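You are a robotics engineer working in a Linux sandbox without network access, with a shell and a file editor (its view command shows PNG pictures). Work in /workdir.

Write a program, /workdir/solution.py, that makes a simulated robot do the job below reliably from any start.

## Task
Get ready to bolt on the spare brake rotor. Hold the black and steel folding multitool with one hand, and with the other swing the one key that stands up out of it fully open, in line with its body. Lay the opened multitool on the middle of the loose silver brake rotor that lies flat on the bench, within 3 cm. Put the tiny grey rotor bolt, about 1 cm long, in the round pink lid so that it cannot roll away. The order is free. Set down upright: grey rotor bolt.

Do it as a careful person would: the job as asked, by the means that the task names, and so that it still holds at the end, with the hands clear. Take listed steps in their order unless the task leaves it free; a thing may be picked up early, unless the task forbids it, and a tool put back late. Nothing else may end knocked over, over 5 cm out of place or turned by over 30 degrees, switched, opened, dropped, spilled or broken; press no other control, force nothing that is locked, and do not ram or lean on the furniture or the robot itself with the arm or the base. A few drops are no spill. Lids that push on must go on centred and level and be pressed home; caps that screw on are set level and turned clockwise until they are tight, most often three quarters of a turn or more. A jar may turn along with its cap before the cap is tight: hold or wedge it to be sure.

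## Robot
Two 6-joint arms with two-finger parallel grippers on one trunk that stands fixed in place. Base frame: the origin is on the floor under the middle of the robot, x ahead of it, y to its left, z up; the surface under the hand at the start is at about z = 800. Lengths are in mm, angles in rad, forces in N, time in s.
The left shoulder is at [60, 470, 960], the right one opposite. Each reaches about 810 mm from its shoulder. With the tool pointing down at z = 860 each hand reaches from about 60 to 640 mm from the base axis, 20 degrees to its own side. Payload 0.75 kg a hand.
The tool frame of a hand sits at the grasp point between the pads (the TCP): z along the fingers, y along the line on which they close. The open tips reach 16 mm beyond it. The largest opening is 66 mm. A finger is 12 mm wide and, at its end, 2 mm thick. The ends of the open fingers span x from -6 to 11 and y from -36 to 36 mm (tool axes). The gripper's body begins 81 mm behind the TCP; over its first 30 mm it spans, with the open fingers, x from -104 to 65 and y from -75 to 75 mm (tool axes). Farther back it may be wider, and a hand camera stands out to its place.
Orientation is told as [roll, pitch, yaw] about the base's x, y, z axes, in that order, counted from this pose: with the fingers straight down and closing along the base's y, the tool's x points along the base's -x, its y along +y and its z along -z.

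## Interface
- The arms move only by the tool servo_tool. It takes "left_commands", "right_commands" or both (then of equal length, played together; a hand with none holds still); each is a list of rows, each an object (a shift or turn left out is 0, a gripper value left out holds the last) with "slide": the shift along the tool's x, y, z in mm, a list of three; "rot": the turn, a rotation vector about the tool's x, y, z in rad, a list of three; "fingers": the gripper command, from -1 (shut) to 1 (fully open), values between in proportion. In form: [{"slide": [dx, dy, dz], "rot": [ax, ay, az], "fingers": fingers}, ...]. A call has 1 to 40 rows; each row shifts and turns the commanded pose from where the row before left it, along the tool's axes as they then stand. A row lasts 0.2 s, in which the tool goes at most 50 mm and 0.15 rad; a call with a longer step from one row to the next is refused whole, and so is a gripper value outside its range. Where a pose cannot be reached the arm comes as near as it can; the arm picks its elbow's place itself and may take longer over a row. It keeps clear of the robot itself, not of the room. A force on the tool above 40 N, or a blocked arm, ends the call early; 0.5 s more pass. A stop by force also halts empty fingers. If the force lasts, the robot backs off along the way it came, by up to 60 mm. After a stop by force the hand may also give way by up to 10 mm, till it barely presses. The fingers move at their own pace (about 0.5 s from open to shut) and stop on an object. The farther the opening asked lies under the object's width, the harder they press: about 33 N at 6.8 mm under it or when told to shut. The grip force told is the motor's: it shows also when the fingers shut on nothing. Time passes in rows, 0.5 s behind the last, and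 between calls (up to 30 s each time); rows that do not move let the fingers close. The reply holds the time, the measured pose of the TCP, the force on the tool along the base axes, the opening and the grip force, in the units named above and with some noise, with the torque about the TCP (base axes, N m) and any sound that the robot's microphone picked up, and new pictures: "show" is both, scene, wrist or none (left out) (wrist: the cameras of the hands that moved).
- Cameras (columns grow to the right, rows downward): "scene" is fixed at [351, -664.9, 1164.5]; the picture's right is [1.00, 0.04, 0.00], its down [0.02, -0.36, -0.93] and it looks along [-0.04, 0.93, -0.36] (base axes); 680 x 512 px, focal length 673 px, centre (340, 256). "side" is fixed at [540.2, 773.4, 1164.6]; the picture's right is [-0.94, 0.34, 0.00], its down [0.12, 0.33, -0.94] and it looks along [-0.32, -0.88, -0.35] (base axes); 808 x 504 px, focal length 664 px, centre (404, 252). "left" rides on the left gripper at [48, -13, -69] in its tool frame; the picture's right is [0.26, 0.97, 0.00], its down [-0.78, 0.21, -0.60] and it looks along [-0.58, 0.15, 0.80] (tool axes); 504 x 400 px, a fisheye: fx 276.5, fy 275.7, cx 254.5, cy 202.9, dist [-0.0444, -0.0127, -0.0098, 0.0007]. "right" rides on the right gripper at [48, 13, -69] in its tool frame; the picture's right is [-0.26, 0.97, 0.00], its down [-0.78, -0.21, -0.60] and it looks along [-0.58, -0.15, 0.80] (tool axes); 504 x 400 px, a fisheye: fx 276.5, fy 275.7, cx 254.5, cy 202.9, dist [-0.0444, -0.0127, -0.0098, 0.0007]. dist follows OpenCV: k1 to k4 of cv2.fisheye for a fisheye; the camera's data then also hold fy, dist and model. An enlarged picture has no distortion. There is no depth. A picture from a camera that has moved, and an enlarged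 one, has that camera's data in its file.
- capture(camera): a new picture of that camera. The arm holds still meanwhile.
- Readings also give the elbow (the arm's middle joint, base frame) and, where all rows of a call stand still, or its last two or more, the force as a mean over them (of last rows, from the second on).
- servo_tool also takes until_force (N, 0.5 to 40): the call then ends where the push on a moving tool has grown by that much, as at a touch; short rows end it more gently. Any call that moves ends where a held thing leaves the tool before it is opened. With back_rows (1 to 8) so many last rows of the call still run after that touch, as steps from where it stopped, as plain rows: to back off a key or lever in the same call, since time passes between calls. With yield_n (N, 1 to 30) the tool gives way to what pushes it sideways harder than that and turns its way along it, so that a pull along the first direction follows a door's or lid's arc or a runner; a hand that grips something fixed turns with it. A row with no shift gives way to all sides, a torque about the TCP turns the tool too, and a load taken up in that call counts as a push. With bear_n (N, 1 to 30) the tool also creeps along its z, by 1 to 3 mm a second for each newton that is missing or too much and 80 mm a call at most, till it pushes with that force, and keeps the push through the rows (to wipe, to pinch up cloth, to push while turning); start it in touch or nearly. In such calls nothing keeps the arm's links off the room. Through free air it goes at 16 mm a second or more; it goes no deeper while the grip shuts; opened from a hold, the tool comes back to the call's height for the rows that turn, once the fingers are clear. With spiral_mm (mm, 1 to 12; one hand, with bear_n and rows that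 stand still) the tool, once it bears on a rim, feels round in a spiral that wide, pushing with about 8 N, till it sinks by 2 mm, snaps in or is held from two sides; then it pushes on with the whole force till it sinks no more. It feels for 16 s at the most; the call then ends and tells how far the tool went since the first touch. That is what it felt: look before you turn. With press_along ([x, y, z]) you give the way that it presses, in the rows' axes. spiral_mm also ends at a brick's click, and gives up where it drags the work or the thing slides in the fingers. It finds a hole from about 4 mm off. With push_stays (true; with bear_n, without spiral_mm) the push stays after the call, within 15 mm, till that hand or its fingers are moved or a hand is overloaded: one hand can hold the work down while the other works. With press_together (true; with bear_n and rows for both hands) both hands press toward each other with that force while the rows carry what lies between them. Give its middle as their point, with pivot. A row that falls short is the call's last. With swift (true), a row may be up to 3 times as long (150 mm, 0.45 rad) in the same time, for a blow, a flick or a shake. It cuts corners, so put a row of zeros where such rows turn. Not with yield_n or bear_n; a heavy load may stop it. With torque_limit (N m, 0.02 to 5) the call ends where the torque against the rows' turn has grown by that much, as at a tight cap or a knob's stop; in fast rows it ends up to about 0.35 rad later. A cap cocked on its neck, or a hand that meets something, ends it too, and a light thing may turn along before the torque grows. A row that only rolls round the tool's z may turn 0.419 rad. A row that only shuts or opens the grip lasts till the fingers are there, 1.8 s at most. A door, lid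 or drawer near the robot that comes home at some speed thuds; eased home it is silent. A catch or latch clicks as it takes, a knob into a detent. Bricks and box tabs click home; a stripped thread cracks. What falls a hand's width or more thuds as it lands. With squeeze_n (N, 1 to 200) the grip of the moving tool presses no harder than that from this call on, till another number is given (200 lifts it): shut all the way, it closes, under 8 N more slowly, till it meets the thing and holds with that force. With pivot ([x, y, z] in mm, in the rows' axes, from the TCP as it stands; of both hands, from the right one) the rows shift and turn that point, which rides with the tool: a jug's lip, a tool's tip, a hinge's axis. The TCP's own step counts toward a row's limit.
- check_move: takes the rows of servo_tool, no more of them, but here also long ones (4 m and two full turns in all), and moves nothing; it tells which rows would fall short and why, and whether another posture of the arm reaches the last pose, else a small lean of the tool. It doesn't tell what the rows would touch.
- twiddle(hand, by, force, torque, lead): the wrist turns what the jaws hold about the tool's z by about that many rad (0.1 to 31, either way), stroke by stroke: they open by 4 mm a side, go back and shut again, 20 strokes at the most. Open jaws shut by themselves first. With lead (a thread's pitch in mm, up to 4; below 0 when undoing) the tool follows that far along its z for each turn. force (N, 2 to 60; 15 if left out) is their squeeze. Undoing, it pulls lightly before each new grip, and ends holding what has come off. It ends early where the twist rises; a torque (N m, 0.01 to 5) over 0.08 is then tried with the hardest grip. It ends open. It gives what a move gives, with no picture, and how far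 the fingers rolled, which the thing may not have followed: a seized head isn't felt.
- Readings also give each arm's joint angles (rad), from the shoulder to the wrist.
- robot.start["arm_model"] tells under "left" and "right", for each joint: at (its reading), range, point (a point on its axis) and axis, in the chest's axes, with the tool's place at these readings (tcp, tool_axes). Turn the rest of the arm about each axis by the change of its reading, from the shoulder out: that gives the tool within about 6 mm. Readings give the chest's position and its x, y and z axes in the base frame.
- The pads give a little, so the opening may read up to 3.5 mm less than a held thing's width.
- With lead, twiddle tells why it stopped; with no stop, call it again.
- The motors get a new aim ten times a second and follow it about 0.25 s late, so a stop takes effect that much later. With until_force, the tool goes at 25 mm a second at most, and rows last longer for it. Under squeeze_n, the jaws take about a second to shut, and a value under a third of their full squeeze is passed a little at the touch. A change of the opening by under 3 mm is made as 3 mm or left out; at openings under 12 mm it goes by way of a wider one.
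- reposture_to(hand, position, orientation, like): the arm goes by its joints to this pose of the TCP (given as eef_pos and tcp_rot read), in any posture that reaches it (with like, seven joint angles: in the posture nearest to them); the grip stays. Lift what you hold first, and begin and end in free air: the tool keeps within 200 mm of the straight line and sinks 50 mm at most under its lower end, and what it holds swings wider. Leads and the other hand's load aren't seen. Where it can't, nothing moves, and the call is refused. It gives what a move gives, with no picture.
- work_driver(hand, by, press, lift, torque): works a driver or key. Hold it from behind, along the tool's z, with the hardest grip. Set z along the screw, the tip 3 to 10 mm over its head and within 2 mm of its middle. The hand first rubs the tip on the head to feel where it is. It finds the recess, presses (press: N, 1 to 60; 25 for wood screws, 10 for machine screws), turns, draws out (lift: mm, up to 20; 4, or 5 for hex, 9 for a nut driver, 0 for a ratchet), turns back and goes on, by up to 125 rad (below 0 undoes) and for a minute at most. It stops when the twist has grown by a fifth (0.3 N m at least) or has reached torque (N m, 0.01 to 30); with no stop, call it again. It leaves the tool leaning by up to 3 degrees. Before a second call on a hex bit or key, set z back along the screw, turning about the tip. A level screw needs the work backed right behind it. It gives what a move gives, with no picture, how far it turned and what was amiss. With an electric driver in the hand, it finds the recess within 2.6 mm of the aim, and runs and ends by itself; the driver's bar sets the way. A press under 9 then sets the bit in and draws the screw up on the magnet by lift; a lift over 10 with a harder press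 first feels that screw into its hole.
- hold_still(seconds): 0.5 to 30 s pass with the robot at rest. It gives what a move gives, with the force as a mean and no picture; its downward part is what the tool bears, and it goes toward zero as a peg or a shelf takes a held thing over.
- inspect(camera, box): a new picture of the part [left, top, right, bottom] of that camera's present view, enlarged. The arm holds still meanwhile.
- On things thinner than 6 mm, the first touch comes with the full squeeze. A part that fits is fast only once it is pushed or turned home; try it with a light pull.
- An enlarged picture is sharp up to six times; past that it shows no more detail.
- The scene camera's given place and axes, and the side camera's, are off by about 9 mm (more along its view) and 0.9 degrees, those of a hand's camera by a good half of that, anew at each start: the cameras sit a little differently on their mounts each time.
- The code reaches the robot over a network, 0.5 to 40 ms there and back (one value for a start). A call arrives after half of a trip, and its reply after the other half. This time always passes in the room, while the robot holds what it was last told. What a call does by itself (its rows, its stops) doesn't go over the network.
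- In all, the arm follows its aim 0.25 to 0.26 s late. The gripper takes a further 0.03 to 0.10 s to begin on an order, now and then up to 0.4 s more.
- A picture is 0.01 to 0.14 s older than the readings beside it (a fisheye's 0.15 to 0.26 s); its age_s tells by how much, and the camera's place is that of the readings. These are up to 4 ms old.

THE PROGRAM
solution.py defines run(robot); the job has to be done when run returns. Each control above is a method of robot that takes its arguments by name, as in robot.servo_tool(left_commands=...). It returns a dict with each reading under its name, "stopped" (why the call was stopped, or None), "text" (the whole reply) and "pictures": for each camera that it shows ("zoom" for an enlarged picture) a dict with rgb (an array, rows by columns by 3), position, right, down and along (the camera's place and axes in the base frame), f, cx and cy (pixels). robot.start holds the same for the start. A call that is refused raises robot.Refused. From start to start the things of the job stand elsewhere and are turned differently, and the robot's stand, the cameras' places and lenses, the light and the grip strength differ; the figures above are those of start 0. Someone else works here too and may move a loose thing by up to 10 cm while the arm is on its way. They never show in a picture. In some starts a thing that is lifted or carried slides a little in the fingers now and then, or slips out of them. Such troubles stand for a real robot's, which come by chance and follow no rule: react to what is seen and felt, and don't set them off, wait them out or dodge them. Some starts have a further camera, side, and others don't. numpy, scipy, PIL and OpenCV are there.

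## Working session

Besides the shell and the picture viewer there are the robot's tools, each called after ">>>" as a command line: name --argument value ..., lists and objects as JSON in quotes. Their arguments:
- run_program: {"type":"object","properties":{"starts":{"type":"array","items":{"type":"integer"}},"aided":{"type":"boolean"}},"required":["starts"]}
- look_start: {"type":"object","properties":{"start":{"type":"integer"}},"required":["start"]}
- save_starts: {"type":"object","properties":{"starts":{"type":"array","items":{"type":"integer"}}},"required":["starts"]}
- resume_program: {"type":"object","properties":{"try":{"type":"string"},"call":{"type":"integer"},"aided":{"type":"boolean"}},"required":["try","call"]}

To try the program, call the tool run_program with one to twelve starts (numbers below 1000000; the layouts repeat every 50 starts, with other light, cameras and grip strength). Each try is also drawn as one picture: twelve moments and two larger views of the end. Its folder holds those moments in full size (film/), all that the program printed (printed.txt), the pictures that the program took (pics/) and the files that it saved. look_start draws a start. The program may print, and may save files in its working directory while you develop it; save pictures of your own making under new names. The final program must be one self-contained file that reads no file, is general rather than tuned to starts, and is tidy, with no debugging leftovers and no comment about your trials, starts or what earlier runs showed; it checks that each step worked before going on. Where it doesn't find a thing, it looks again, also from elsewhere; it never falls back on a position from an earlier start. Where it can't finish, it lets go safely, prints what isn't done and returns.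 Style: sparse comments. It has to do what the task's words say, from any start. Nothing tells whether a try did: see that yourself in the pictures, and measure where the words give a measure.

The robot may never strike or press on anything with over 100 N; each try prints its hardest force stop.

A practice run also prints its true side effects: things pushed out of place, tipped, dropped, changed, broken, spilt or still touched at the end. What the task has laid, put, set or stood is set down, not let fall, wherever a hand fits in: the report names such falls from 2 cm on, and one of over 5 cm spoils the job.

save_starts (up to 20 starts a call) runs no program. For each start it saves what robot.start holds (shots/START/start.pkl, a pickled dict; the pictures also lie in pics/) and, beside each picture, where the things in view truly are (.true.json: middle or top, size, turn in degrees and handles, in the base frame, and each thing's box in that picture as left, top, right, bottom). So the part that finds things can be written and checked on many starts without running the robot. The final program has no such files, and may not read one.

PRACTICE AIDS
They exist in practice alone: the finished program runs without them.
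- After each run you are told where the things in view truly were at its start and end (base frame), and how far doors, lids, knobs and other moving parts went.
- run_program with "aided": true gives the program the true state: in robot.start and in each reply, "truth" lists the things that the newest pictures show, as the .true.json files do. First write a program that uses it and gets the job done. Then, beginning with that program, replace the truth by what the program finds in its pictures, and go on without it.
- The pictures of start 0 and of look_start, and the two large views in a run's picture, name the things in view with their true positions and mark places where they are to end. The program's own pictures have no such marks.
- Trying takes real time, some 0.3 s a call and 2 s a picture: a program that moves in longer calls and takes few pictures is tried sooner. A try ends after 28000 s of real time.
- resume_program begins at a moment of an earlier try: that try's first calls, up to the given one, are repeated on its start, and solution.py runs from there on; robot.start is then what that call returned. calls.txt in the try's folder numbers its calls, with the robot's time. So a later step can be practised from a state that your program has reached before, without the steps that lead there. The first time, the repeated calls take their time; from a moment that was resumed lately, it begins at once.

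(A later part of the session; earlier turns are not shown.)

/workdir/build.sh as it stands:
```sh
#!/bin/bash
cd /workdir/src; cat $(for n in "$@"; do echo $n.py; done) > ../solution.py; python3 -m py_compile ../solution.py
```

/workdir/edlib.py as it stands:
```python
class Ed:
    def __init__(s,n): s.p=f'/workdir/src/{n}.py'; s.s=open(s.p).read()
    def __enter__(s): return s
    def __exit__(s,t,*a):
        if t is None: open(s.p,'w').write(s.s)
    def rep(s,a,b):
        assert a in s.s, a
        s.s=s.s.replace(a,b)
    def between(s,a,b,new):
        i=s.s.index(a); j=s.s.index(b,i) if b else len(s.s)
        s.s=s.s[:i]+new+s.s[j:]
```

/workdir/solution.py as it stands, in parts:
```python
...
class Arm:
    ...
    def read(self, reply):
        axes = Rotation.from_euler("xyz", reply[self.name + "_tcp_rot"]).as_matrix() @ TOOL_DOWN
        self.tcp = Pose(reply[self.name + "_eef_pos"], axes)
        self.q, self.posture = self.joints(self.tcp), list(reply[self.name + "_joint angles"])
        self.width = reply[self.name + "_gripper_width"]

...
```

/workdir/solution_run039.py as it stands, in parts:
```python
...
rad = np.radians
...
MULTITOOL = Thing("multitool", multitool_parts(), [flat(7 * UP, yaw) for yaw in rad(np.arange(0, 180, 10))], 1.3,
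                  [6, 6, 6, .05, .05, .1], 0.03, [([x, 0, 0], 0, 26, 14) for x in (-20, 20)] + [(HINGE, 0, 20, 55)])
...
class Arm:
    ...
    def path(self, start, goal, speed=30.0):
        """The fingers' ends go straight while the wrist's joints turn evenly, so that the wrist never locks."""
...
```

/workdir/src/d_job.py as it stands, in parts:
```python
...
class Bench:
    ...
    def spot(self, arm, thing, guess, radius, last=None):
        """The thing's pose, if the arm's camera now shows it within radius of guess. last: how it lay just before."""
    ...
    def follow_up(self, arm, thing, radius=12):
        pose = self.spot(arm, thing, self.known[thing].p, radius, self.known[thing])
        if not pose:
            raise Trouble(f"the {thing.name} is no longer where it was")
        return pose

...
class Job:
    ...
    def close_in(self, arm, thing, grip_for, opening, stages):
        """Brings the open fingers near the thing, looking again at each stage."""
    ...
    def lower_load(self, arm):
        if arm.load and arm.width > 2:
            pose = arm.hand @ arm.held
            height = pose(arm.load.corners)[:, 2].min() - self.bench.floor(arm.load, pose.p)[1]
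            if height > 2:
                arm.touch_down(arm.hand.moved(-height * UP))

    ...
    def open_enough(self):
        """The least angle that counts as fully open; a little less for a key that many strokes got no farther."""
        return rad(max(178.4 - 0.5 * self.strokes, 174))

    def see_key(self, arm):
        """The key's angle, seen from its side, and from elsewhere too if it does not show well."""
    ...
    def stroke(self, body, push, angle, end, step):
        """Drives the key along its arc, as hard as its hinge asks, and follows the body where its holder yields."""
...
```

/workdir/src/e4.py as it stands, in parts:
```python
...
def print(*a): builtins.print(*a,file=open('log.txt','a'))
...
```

View /workdir/v/a.png

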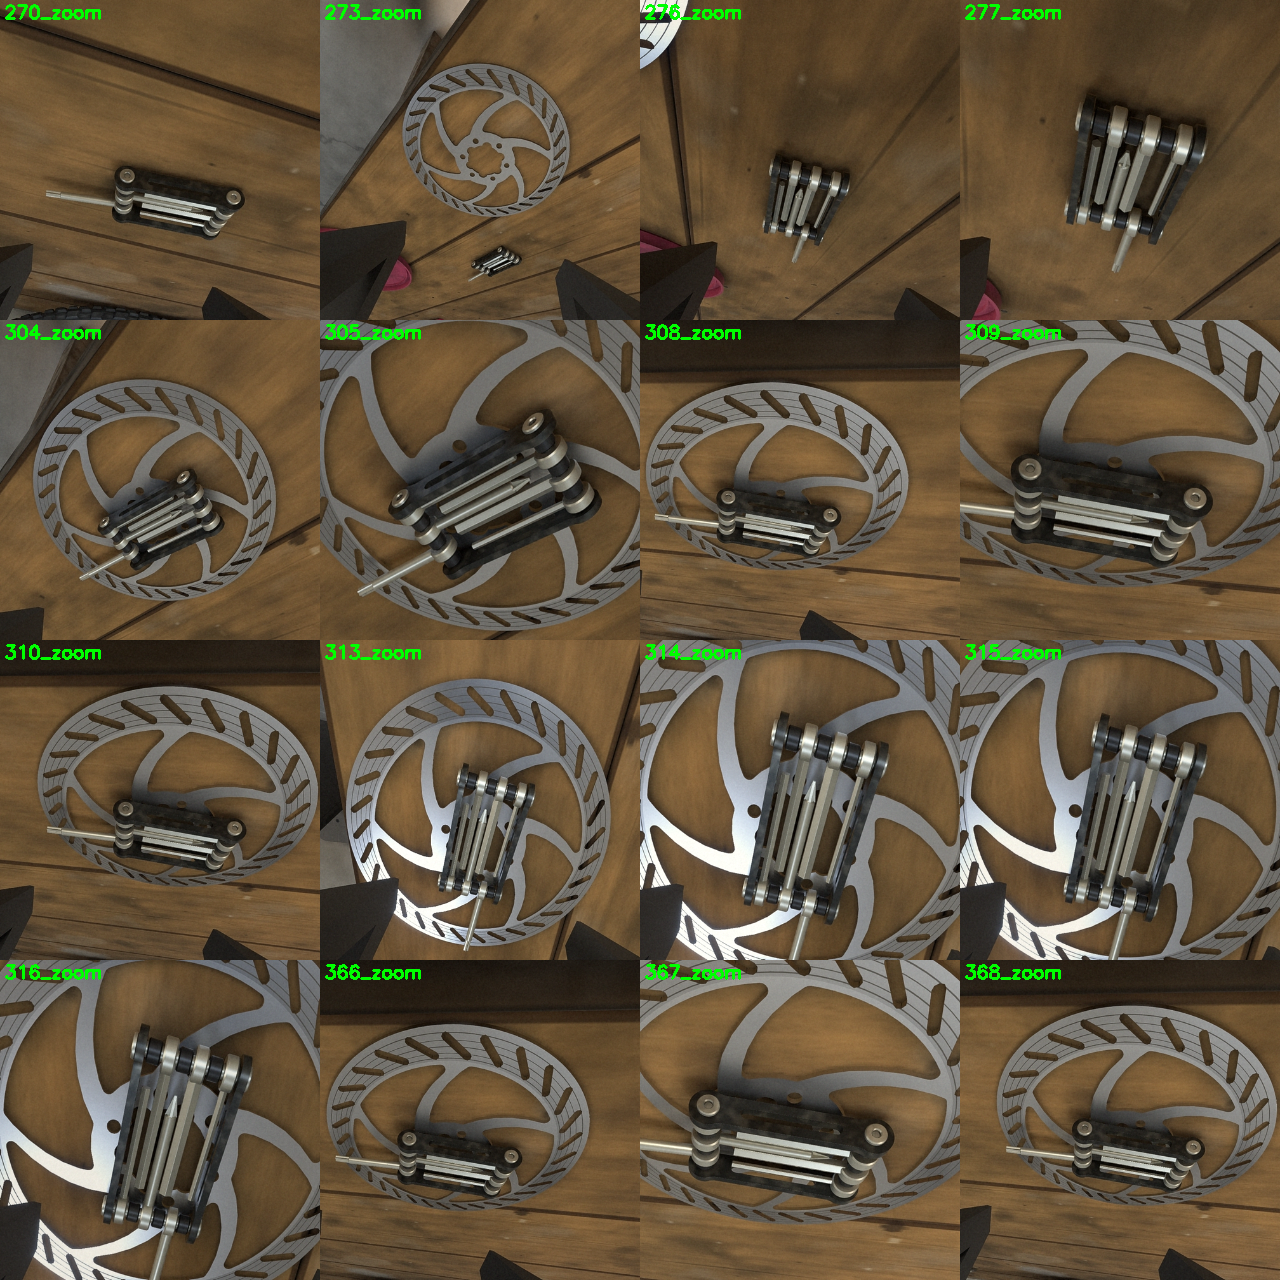

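```bash
cd /workdir && cp -r src src_bak42 && cat > /tmp/ed.py <<'EOF'
import sys; sys.path.insert(0,'/workdir')
from edlib import Ed
with Ed('d_job') as e:
    e.rep('''        body = self.follow_up(arm, MULTITOOL, 30)
        angle, clarity''','''        body = self.spot(arm, MULTITOOL, self.known[MULTITOOL].p, 30)
        if not body:
            return 0.0, 0.0
        angle, clarity''')
    e.rep('ROUNDS = 12','ROUNDS = 16')
    e.rep('''        self.strokes = 0

''','''        self.strokes, self.key_home = 0, False

''')
    e.rep('''    def lower_load(self, arm):
''','''    def lower_load(self, arm):
        if arm.load is MULTITOOL and arm.width < 30 and self.bench.troubles < 6:
            self.key_home = False  # a fall may jolt the key back by less than a picture shows
''')
    e.between('''    def open_enough(self):''','''    def see_key''','''    def fully_open(self, angle):
        """Pushed to its stop and seen in line; a little less will do for a key that many strokes got no farther."""
        return self.key_home and angle > rad(max(178.4 - 0.5 * self.strokes, 174))

''')
    e.rep('''            if angle > self.open_enough():
''','''            if self.fully_open(angle):
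''')
    e.rep('''            else:
                body = self.close_in(arm, MULTITOOL, lambda pose: key_fork''','''            else:
                angle = min(angle, rad(173))
                body = self.close_in(arm, MULTITOOL, lambda pose: key_fork''')
    e.rep('''                self.stroke(body, key_fork, angle, rad(186), rad(9))
''','''                self.stroke(body, key_fork, angle, rad(186), rad(9))
                self.key_home = True
''')
    e.rep('''        opened = self.see_key(arm) > self.open_enough() - rad(1)
''','''        opened = self.fully_open(self.see_key(arm) + rad(1))
''')
with Ed('z_spy') as e:
    e.rep("if name.endswith('_step'): log('TROUBLE', e)", "if name.endswith('_step'): log('TROUBLE', e, 'w', self.left.width, self.right.width)")
EOF
python3 /tmp/ed.py && diff src_bak42/d_job.py src/d_job.py | grep -c '^[<>]'; grep -n open_enough src/*.py; ./build.sh a_geom b_view c_arm d_job z_spy
```

```text
22
```

>>> run_program --starts '[143,104,107,122,127]' --aided true

```text
start 143: the program ran to its end; ended at 337 s after 227 calls; force stops 0; side effects: none; picture: runs/043_start143/film.png
truly, at the start (base frame, mm): folding multitool middle [558.0, 34.0, 807.0], turned -90.0 degrees; star key middle [566.0, 8.0, 821.0], turned to 70.0 degrees (shut 0.0, open 180.0); slotted brake rotor middle [362.0, 120.0, 801.0], turned -19.0 degrees; spare bolt middle [536.0, -183.0, 805.0], turned -51.0 degrees; pink lid top [367.0, -212.0, 802.0], turned -84.0 degrees; four millimetre key middle [550.0, 49.0, 807.0], turned to -0.0 degrees (shut 0.0, open 180.0); pink tub lid middle [367.0, -212.0, 806.0], turned -84.0 degrees; three millimetre key middle [545.0, 15.0, 807.0], turned to -0.0 degrees (shut 0.0, open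 180.0); five millimetre key middle [561.0, 46.0, 807.0], turned to -0.0 degrees (shut 0.0, open 180.0); cross-head key middle [555.0, 16.0, 807.0], turned to -0.0 degrees (shut 0.0, open 180.0); thinnest hex key middle [572.0, 55.0, 807.0], turned to -0.0 degrees (shut 0.0, open 180.0)
truly, at the end (base frame, mm): folding multitool middle [365.0, 124.0, 809.0], turned -99.0 degrees; star key middle [366.0, 78.0, 809.0], turned to 180.0 degrees (shut 0.0, open 180.0); slotted brake rotor middle [362.0, 120.0, 801.0], turned -19.0 degrees; spare bolt middle [351.0, -224.0, 807.0], turned -86.0 degrees; pink lid top [367.0, -213.0, 802.0], turned -84.0 degrees; pink tub lid middle [367.0, -213.0, 806.0], turned -84.0 degrees; four millimetre key middle [359.0, 141.0, 809.0], turned to -0.0 degrees (shut 0.0, open 180.0); thinnest hex key middle [382.0, 144.0, 809.0], turned to -0.0 degrees (shut 0.0, open 180.0); five millimetre key middle [370.0, 136.0, 809.0], turned to -0.0 degrees (shut 0.0, open 180.0); three millimetre key middle [349.0, 107.0, 809.0], turned to -0.0 degrees (shut 0.0, open 180.0); cross-head key middle [360.0, 107.0, 809.0], turned to -0.0 degrees (shut 0.0, open 180.0); green star driver middle [430.0, 779.0, 806.0], turned -90.0 degrees; pink rag middle [674.0, -474.0, 816.0], its own corners [[675.0, -324.0, 803.0], [653.0, -574.0, 803.0], [655.0, -617.0, 806.0], [787.0, -409.0, 808.0]], 38% lying open
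truly, parts that move: star key turns from 0 (shut) to 180 (open) degrees: 70 at the start, 70 to 180 on the way, 180 at the end; four millimetre key turns from 0 (shut) to 180 (open) degrees: -0 at the start, -0 to -0 on the way, -0 at the end; three millimetre key turns from 0 (shut) to 180 (open) degrees: -0 at the start, -0 to -0 on the way, -0 at the end; five millimetre key turns from 0 (shut) to 180 (open) degrees: -0 at the start, -0 to -0 on the way, -0 at the end; cross-head key turns from 0 (shut) to 180 (open) degrees: -0 at the start, -0 to -0 on the way, -0 at the end; thinnest hex key turns from 0 (shut) to 180 (open) degrees: -0 at the start, -0 to -0 on the way, -0 at the end

start 104: the program ran to its end; ended at 454 s after 311 calls; force stops 0; side effects: none; picture: runs/043_start104/film.png
truly, at the start (base frame, mm): folding multitool middle [501.0, 53.0, 807.0], turned -90.0 degrees; star key middle [509.0, 27.0, 821.0], turned to 70.0 degrees (shut 0.0, open 180.0); slotted brake rotor middle [389.0, 299.0, 801.0], turned 148.0 degrees; spare bolt middle [507.0, -63.0, 805.0], turned -177.0 degrees; pink lid top [301.0, -39.0, 802.0], turned 178.0 degrees; pink tub lid middle [301.0, -39.0, 806.0], turned 178.0 degrees; three millimetre key middle [488.0, 34.0, 807.0], turned to -0.0 degrees (shut 0.0, open 180.0); cross-head key middle [498.0, 35.0, 807.0], turned to -0.0 degrees (shut 0.0, open 180.0); four millimetre key middle [493.0, 68.0, 807.0], turned to -0.0 degrees (shut 0.0, open 180.0); five millimetre key middle [504.0, 66.0, 807.0], turned to -0.0 degrees (shut 0.0, open 180.0); thinnest hex key middle [514.0, 75.0, 807.0], turned to -0.0 degrees (shut 0.0, open 180.0)
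truly, at the end (base frame, mm): folding multitool middle [392.0, 304.0, 809.0], turned -89.0 degrees; star key middle [401.0, 259.0, 809.0], turned to 180.0 degrees (shut 0.0, open 180.0); slotted brake rotor middle [389.0, 298.0, 801.0], turned 148.0 degrees; spare bolt middle [294.0, -56.0, 807.0], turned 136.0 degrees; pink lid top [300.0, -40.0, 802.0], turned 178.0 degrees; four millimetre key middle [384.0, 320.0, 809.0], turned to -0.0 degrees (shut 0.0, open 180.0); five millimetre key middle [394.0, 317.0, 809.0], turned to -0.0 degrees (shut 0.0, open 180.0); thinnest hex key middle [405.0, 326.0, 809.0], turned to -0.0 degrees (shut 0.0, open 180.0); three millimetre key middle [379.0, 285.0, 809.0], turned to -0.0 degrees (shut 0.0, open 180.0); cross-head key middle [389.0, 287.0, 809.0], turned to -0.0 degrees (shut 0.0, open 180.0); pink rag middle [624.0, -424.0, 816.0], its own corners [[625.0, -273.0, 803.0], [603.0, -524.0, 803.0], [606.0, -567.0, 806.0], [737.0, -358.0, 808.0]], 38% lying open; pink tub lid middle [300.0, -40.0, 806.0], turned 178.0 degrees; green star driver middle [380.0, 829.0, 806.0], turned -90.0 degrees
truly, parts that move: star key turns from 0 (shut) to 180 (open) degrees: 70 at the start, 67.9 to 180 on the way, 180 at the end; three millimetre key turns from 0 (shut) to 180 (open) degrees: -0 at the start, -0 to -0 on the way, -0 at the end; cross-head key turns from 0 (shut) to 180 (open) degrees: -0 at the start, -0 to -0 on the way, -0 at the end; four millimetre key turns from 0 (shut) to 180 (open) degrees: -0 at the start, -0 to -0 on the way, -0 at the end; five millimetre key turns from 0 (shut) to 180 (open) degrees: -0 at the start, -0 to -0 on the way, -0 at the end; thinnest hex key turns from 0 (shut) to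 180 (open) degrees: -0 at the start, -0 to -0 on the way, -0 at the end; pliers handle turns from 0 (shut) to 32 (open) degrees: 0 at the start, 0 to 0 on the way, 0 at the end

start 107: the program ran to its end; ended at 338 s after 216 calls; force stops 0; side effects: none; picture: runs/043_start107/film.png
truly, at the start (base frame, mm): folding multitool middle [435.0, -182.0, 807.0], turned -90.0 degrees; star key middle [443.0, -208.0, 821.0], turned to 70.0 degrees (shut 0.0, open 180.0); slotted brake rotor middle [375.0, 214.0, 801.0], turned 65.0 degrees; spare bolt middle [537.0, -181.0, 805.0], turned -167.0 degrees; pink lid top [315.0, -9.0, 802.0], turned 170.0 degrees; pink tub lid middle [315.0, -9.0, 806.0], turned 170.0 degrees; four millimetre key middle [427.0, -167.0, 807.0], turned to -0.0 degrees (shut 0.0, open 180.0); thinnest hex key middle [448.0, -160.0, 807.0], turned to -0.0 degrees (shut 0.0, open 180.0); five millimetre key middle [438.0, -169.0, 807.0], turned to -0.0 degrees (shut 0.0, open 180.0); three millimetre key middle [422.0, -201.0, 807.0], turned to -0.0 degrees (shut 0.0, open 180.0); cross-head key middle [432.0, -200.0, 807.0], turned to -0.0 degrees (shut 0.0, open 180.0); pink rag middle [624.0, -474.0, 816.0], its own corners [[625.0, -323.0, 803.0], [603.0, -574.0, 803.0], [606.0, -617.0, 806.0], [737.0, -408.0, 808.0]], 38% lying open
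truly, at the end (base frame, mm): folding multitool middle [377.0, 220.0, 809.0], turned -87.0 degrees; star key middle [387.0, 175.0, 809.0], turned to 180.0 degrees (shut 0.0, open 180.0); slotted brake rotor middle [375.0, 214.0, 801.0], turned 65.0 degrees; spare bolt middle [304.0, -29.0, 807.0], turned -136.0 degrees; pink lid top [315.0, -9.0, 802.0], turned 170.0 degrees; four millimetre key middle [368.0, 235.0, 809.0], turned to -0.0 degrees (shut 0.0, open 180.0); thinnest hex key middle [389.0, 242.0, 809.0], turned to -0.0 degrees (shut 0.0, open 180.0); five millimetre key middle [379.0, 233.0, 809.0], turned to -0.0 degrees (shut 0.0, open 180.0); three millimetre key middle [364.0, 200.0, 809.0], turned to -0.0 degrees (shut 0.0, open 180.0); cross-head key middle [375.0, 202.0, 809.0], turned to -0.0 degrees (shut 0.0, open 180.0); green star driver middle [380.0, 779.0, 806.0], turned -90.0 degrees; pink rag middle [624.0, -474.0, 816.0], its own corners [[625.0, -323.0, 803.0], [603.0, -574.0, 803.0], [606.0, -617.0, 806.0], [737.0, -408.0, 808.0]], 38% lying open
truly, parts that move: star key turns from 0 (shut) to 180 (open) degrees: 70 at the start, 70 to 180 on the way, 180 at the end; four millimetre key turns from 0 (shut) to 180 (open) degrees: -0 at the start, -0 to -0 on the way, -0 at the end; thinnest hex key turns from 0 (shut) to 180 (open) degrees: -0 at the start, -0 to -0 on the way, -0 at the end; five millimetre key turns from 0 (shut) to 180 (open) degrees: -0 at the start, -0 to -0 on the way, -0 at the end; three millimetre key turns from 0 (shut) to 180 (open) degrees: -0 at the start, -0 to -0 on the way, -0 at the end; cross-head key turns from 0 (shut) to 180 (open) degrees: -0 at the start, -0 to -0 on the way, -0 at the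 end; pliers handle turns from 0 (shut) to 32 (open) degrees: 0 at the start, 0 to 0 on the way, 0 at the end

start 122: the program ran to its end; ended at 335 s after 218 calls; force stops 0; side effects: none; picture: runs/043_start122/film.png
truly, at the start (base frame, mm): folding multitool middle [522.0, -26.0, 807.0], turned -90.0 degrees; star key middle [530.0, -52.0, 821.0], turned to 70.0 degrees (shut 0.0, open 180.0); slotted brake rotor middle [313.0, 167.0, 801.0], turned 151.0 degrees; spare bolt middle [480.0, -241.0, 805.0], turned 86.0 degrees; pink lid top [344.0, -189.0, 802.0], turned 76.0 degrees; pink tub lid middle [344.0, -189.0, 806.0], turned 76.0 degrees; four millimetre key middle [514.0, -11.0, 807.0], turned to -0.0 degrees (shut 0.0, open 180.0); five millimetre key middle [525.0, -14.0, 807.0], turned to -0.0 degrees (shut 0.0, open 180.0); three millimetre key middle [508.0, -45.0, 807.0], turned to -0.0 degrees (shut 0.0, open 180.0); thinnest hex key middle [535.0, -5.0, 807.0], turned to -0.0 degrees (shut 0.0, open 180.0); cross-head key middle [519.0, -44.0, 807.0], turned to -0.0 degrees (shut 0.0, open 180.0)
truly, at the end (base frame, mm): folding multitool middle [318.0, 171.0, 809.0], turned -112.0 degrees; star key middle [309.0, 126.0, 809.0], turned to 180.0 degrees (shut 0.0, open 180.0); slotted brake rotor middle [313.0, 167.0, 801.0], turned 151.0 degrees; spare bolt middle [330.0, -204.0, 807.0], turned -123.0 degrees; pink lid top [344.0, -189.0, 802.0], turned 76.0 degrees; four millimetre key middle [316.0, 188.0, 809.0], turned to -0.0 degrees (shut 0.0, open 180.0); thinnest hex key middle [339.0, 186.0, 809.0], turned to -0.0 degrees (shut 0.0, open 180.0); five millimetre key middle [325.0, 182.0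, 809.0], turned to -0.0 degrees (shut 0.0, open 180.0); pink tub lid middle [344.0, -189.0, 806.0], turned 76.0 degrees; three millimetre key middle [299.0, 158.0, 809.0], turned to -0.0 degrees (shut 0.0, open 180.0); cross-head key middle [309.0, 156.0, 809.0], turned to -0.0 degrees (shut 0.0, open 180.0); green star driver middle [380.0, 779.0, 806.0], turned -90.0 degrees; pink rag middle [624.0, -474.0, 816.0], its own corners [[625.0, -324.0, 803.0], [603.0, -574.0, 803.0], [605.0, -617.0, 806.0], [737.0, -409.0, 808.0]], 38% lying open
truly, parts that move: star key turns from 0 (shut) to 180 (open) degrees: 70 at the start, 70 to 180 on the way, 180 at the end; four millimetre key turns from 0 (shut) to 180 (open) degrees: -0 at the start, -0 to -0 on the way, -0 at the end; five millimetre key turns from 0 (shut) to 180 (open) degrees: -0 at the start, -0 to -0 on the way, -0 at the end; three millimetre key turns from 0 (shut) to 180 (open) degrees: -0 at the start, -0 to -0 on the way, -0 at the end; thinnest hex key turns from 0 (shut) to 180 (open) degrees: -0 at the start, -0 to -0 on the way, -0 at the end; cross-head key turns from 0 (shut) to 180 (open) degrees: -0 at the start, -0 to -0 on the way, -0 at the end; pliers handle turns from 0 (shut) to 32 (open) degrees: 0 at the start, 0 to 0 on the way, 0 at the end; mountain bike axle turns from 0 (shut) to 360 (open) degrees: -0 at the start, -0 to -0 on the way, -0 at the end

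start 127: the program ran to its end; ended at 508 s after 310 calls; force stops 0; side effects: none; picture: runs/043_start127/film.png
truly, at the start (base frame, mm): folding multitool middle [522.0, -90.0, 807.0], turned -90.0 degrees; star key middle [530.0, -116.0, 821.0], turned to 70.0 degrees (shut 0.0, open 180.0); slotted brake rotor middle [369.0, 195.0, 801.0], turned 176.0 degrees; spare bolt middle [377.0, -306.0, 805.0], turned -149.0 degrees; pink lid top [337.0, -45.0, 802.0], turned -85.0 degrees; pink tub lid middle [337.0, -45.0, 806.0], turned -85.0 degrees; four millimetre key middle [514.0, -75.0, 807.0], turned to -0.0 degrees (shut 0.0, open 180.0); five millimetre key middle [525.0, -78.0, 807.0], turned to -0.0 degrees (shut 0.0, open 180.0); thinnest hex key middle [535.0, -69.0, 807.0], turned to -0.0 degrees (shut 0.0, open 180.0); three millimetre key middle [508.0, -109.0, 807.0], turned to -0.0 degrees (shut 0.0, open 180.0); cross-head key middle [519.0, -108.0, 807.0], turned to -0.0 degrees (shut 0.0, open 180.0); pink rag middle [624.0, -424.0, 816.0], its own corners [[625.0, -274.0, 803.0], [603.0, -524.0, 803.0], [605.0, -567.0, 806.0], [737.0, -359.0, 808.0]], 38% lying open
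truly, at the end (base frame, mm): folding multitool middle [371.0, 204.0, 809.0], turned -91.0 degrees; star key middle [378.0, 158.0, 809.0], turned to 180.0 degrees (shut 0.0, open 180.0); slotted brake rotor middle [369.0, 195.0, 801.0], turned 176.0 degrees; spare bolt middle [324.0, -63.0, 807.0], turned -119.0 degrees; pink lid top [337.0, -45.0, 802.0], turned -85.0 degrees; four millimetre key middle [363.0, 219.0, 809.0], turned to -0.0 degrees (shut 0.0, open 180.0); thinnest hex key middle [385.0, 225.0, 809.0], turned to -0.0 degrees (shut 0.0, open 180.0); five millimetre key middle [374.0, 216.0, 809.0], turned to -0.0 degrees (shut 0.0, open 180.0); three millimetre key middle [357.0, 184.0, 809.0], turned to -0.0 degrees (shut 0.0, open 180.0); cross-head key middle [368.0, 186.0, 809.0], turned to -0.0 degrees (shut 0.0, open 180.0); pink rag middle [624.0, -424.0, 816.0], its own corners [[625.0, -274.0, 803.0], [603.0, -524.0, 803.0], [605.0, -567.0, 806.0], [737.0, -359.0, 808.0]], 38% lying open; pink tub lid middle [337.0, -45.0, 806.0], turned -85.0 degrees; green star driver middle [380.0, 829.0, 806.0], turned -90.0 degrees
truly, parts that move: star key turns from 0 (shut) to 180 (open) degrees: 70 at the start, 68.8 to 180 on the way, 180 at the end; four millimetre key turns from 0 (shut) to 180 (open) degrees: -0 at the start, -0 to -0 on the way, -0 at the end; five millimetre key turns from 0 (shut) to 180 (open) degrees: -0 at the start, -0 to -0 on the way, -0 at the end; thinnest hex key turns from 0 (shut) to 180 (open) degrees: -0 at the start, -0 to -0 on the way, -0 at the end; three millimetre key turns from 0 (shut) to 180 (open) degrees: -0 at the start, -0 to -0 on the way, -0 at the end; cross-head key turns from 0 (shut) to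 180 (open) degrees: -0 at the start, -0 to -0 on the way, -0 at the end; pliers handle turns from 0 (shut) to 32 (open) degrees: 0 at the start, 0 to 0 on the way, 0 at the end
```

```bash
cd /workdir; for s in 143 104 107 122 127; do echo "== $s"; grep -E '^(TROUBLE|STROKE|SHIFT|MOVED|CARRY|RECOVER)|^   key v' runs/043_start$s/log.txt | sed -E 's/body yaw.*key/true/; s/^CARRY.*/c/; s/^(STROKE|SHIFT|RECOVER) (#[0-9]+).*/\1\2/; s/^ *key v[0-9]+/k/; s/clarity //' | cut -c1-110 | tr '\n' '|'; echo; done
```

```text
== 143
c|c|MOVED spare bolt [350.0, -226.0, 814.0] [349.0, -225.0, 811.0] 0|MOVED spare bolt [349.0, -225.0, 811.0] [350.0, -226.0, 808.0] 0|k 70 0.85 true 70.0|SHIFT#83|c|k 70 0.94 true 70.0|k 72 0.70 true 70.0|STROKE#146|k 129 0.96 true 128.9|STROKE#169|k 180 0.96 true 180.0|c|c|k 180 0.94 true 180.0|RECOVER#222|
== 104
MOVED spare bolt [507.0, -63.0, 805.0] [442.0, -137.0, 803.0] 74|TROUBLE the bolt is no longer where it was w 66.0 26.0|RECOVER#29|c|c|MOVED spare bolt [290.0, -52.0, 827.0] [287.0, -54.0, 812.0] 74|MOVED spare bolt [287.0, -54.0, 812.0] [287.0, -53.0, 809.0] 74|MOVED spare bolt [287.0, -53.0, 809.0] [287.0, -54.0, 806.0] 74|MOVED spare bolt [287.0, -54.0, 806.0] [288.0, -51.0, 806.0] 76|c|c|MOVED spare bolt [293.0, -56.0, 824.0] [293.0, -56.0, 812.0] 2|MOVED spare bolt [293.0, -56.0, 812.0] [292.0, -56.0, 809.0] 1|MOVED spare bolt [292.0, -56.0, 809.0] [294.0, -55.0, 807.0] 6|k 70 0.94 true 70.0|SHIFT#175|c|TROUBLE the left arm stopped in row 7 (left hand): the held thing left the tool; the commanded pose is now the|RECOVER#190|k 68 0.96 true 67.9|k 69 0.80 true 67.9|STROKE#226|k 128 0.92 true 127.8|STROKE#250|k 181 0.97 true 180.0|c|c|k 184 0.93 true 180.0|RECOVER#306|
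== 107
c|c|MOVED spare bolt [301.0, -30.0, 826.0] [301.0, -30.0, 812.0] 1|MOVED spare bolt [301.0, -30.0, 812.0] [303.0, -29.0, 810.0] 0|MOVED spare bolt [303.0, -29.0, 810.0] [302.0, -29.0, 807.0] 1|k 70 0.98 true 70.0|SHIFT#69|c|k 70 0.98 true 70.0|k 70 0.91 true 70.0|STROKE#135|k 126 0.92 true 125.8|STROKE#158|k 181 0.97 true 180.0|c|c|k 180 0.89 true 180.0|RECOVER#211|
== 122
MOVED spare bolt [480.0, -241.0, 805.0] [574.0, -258.0, 803.0] 74|MOVED spare bolt [574.0, -258.0, 803.0] [578.0, -259.0, 803.0] 74|TROUBLE the bolt is no longer where it was w 65.9 26.1|RECOVER#26|c|c|MOVED spare bolt [329.0, -205.0, 815.0] [330.0, -204.0, 811.0] 5|MOVED spare bolt [330.0, -204.0, 811.0] [330.0, -205.0, 807.0] 5|k 71 0.72 true 70.0|k 72 0.60 true 70.0|STROKE#135|k 131 0.93 true 130.1|STROKE#158|k 181 0.95 true 180.0|c|c|k 180 0.94 true 180.0|RECOVER#213|
== 127
c|c|MOVED spare bolt [324.0, -61.0, 825.0] [324.0, -64.0, 812.0] 1|MOVED spare bolt [324.0, -64.0, 812.0] [324.0, -64.0, 809.0] 0|k 70 0.85 true 70.0|SHIFT#73|c|TROUBLE the right arm stopped in row 6 (right hand): the held thing left the tool; the commanded pose is now t|RECOVER#85|k 69 0.86 true 68.8|SHIFT#99|c|k 69 0.90 true 68.8|k 70 0.71 true 68.8|STROKE#170|k 129 0.93 true 128.3|STROKE#193|k 181 1.00 true 180.0|c|TROUBLE the left arm stopped in row 8 (left hand): the held thing left the tool; the commanded pose is now the|RECOVER#214|k 173 0.97 true 173.4|k 174 0.95 true 173.4|STROKE#255|k 181 1.00 true 180.0|c|c|k 180 0.81 true 180.0|RECOVER#305|
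```

```bash
cd /workdir && grep -h '^TROUBLE.*left the tool' runs/043_start*/log.txt | sed -E 's/.* w /w /'; ./build.sh a_geom b_view c_arm d_job; cp solution.py solution_final.py; awk 'length>120' solution.py; grep -n -i -E 'truth|pickle|open\(|\.load\(|imwrite|spy|start [0-9]|run [0-9]' solution.py; python3 - <<'EOF'
import ast,re
s=open('/workdir/solution.py').read(); t=ast.parse(s)
names=[n.name for n in ast.walk(t) if isinstance(n,(ast.FunctionDef,ast.ClassDef))]+[x.id for n in t.body if isinstance(n,ast.Assign) for x in ast.walk(n) if isinstance(x,ast.Name) and isinstance(x.ctx,ast.Store)]
print('unused:',[n for n in set(names) if len(re.findall(r'\b'+n+r'\b',s))<2 and not n.startswith('__')], 'lines', s.count('\n'))
EOF
```

```text
w 0.0 66.0
w 66.0 0.0
w 0.0 66.0
1131:    def fully_open(self, angle):
1179:            if self.fully_open(angle):
1215:        opened = self.fully_open(self.see_key(arm) + rad(1))
unused: [] lines 1269
```

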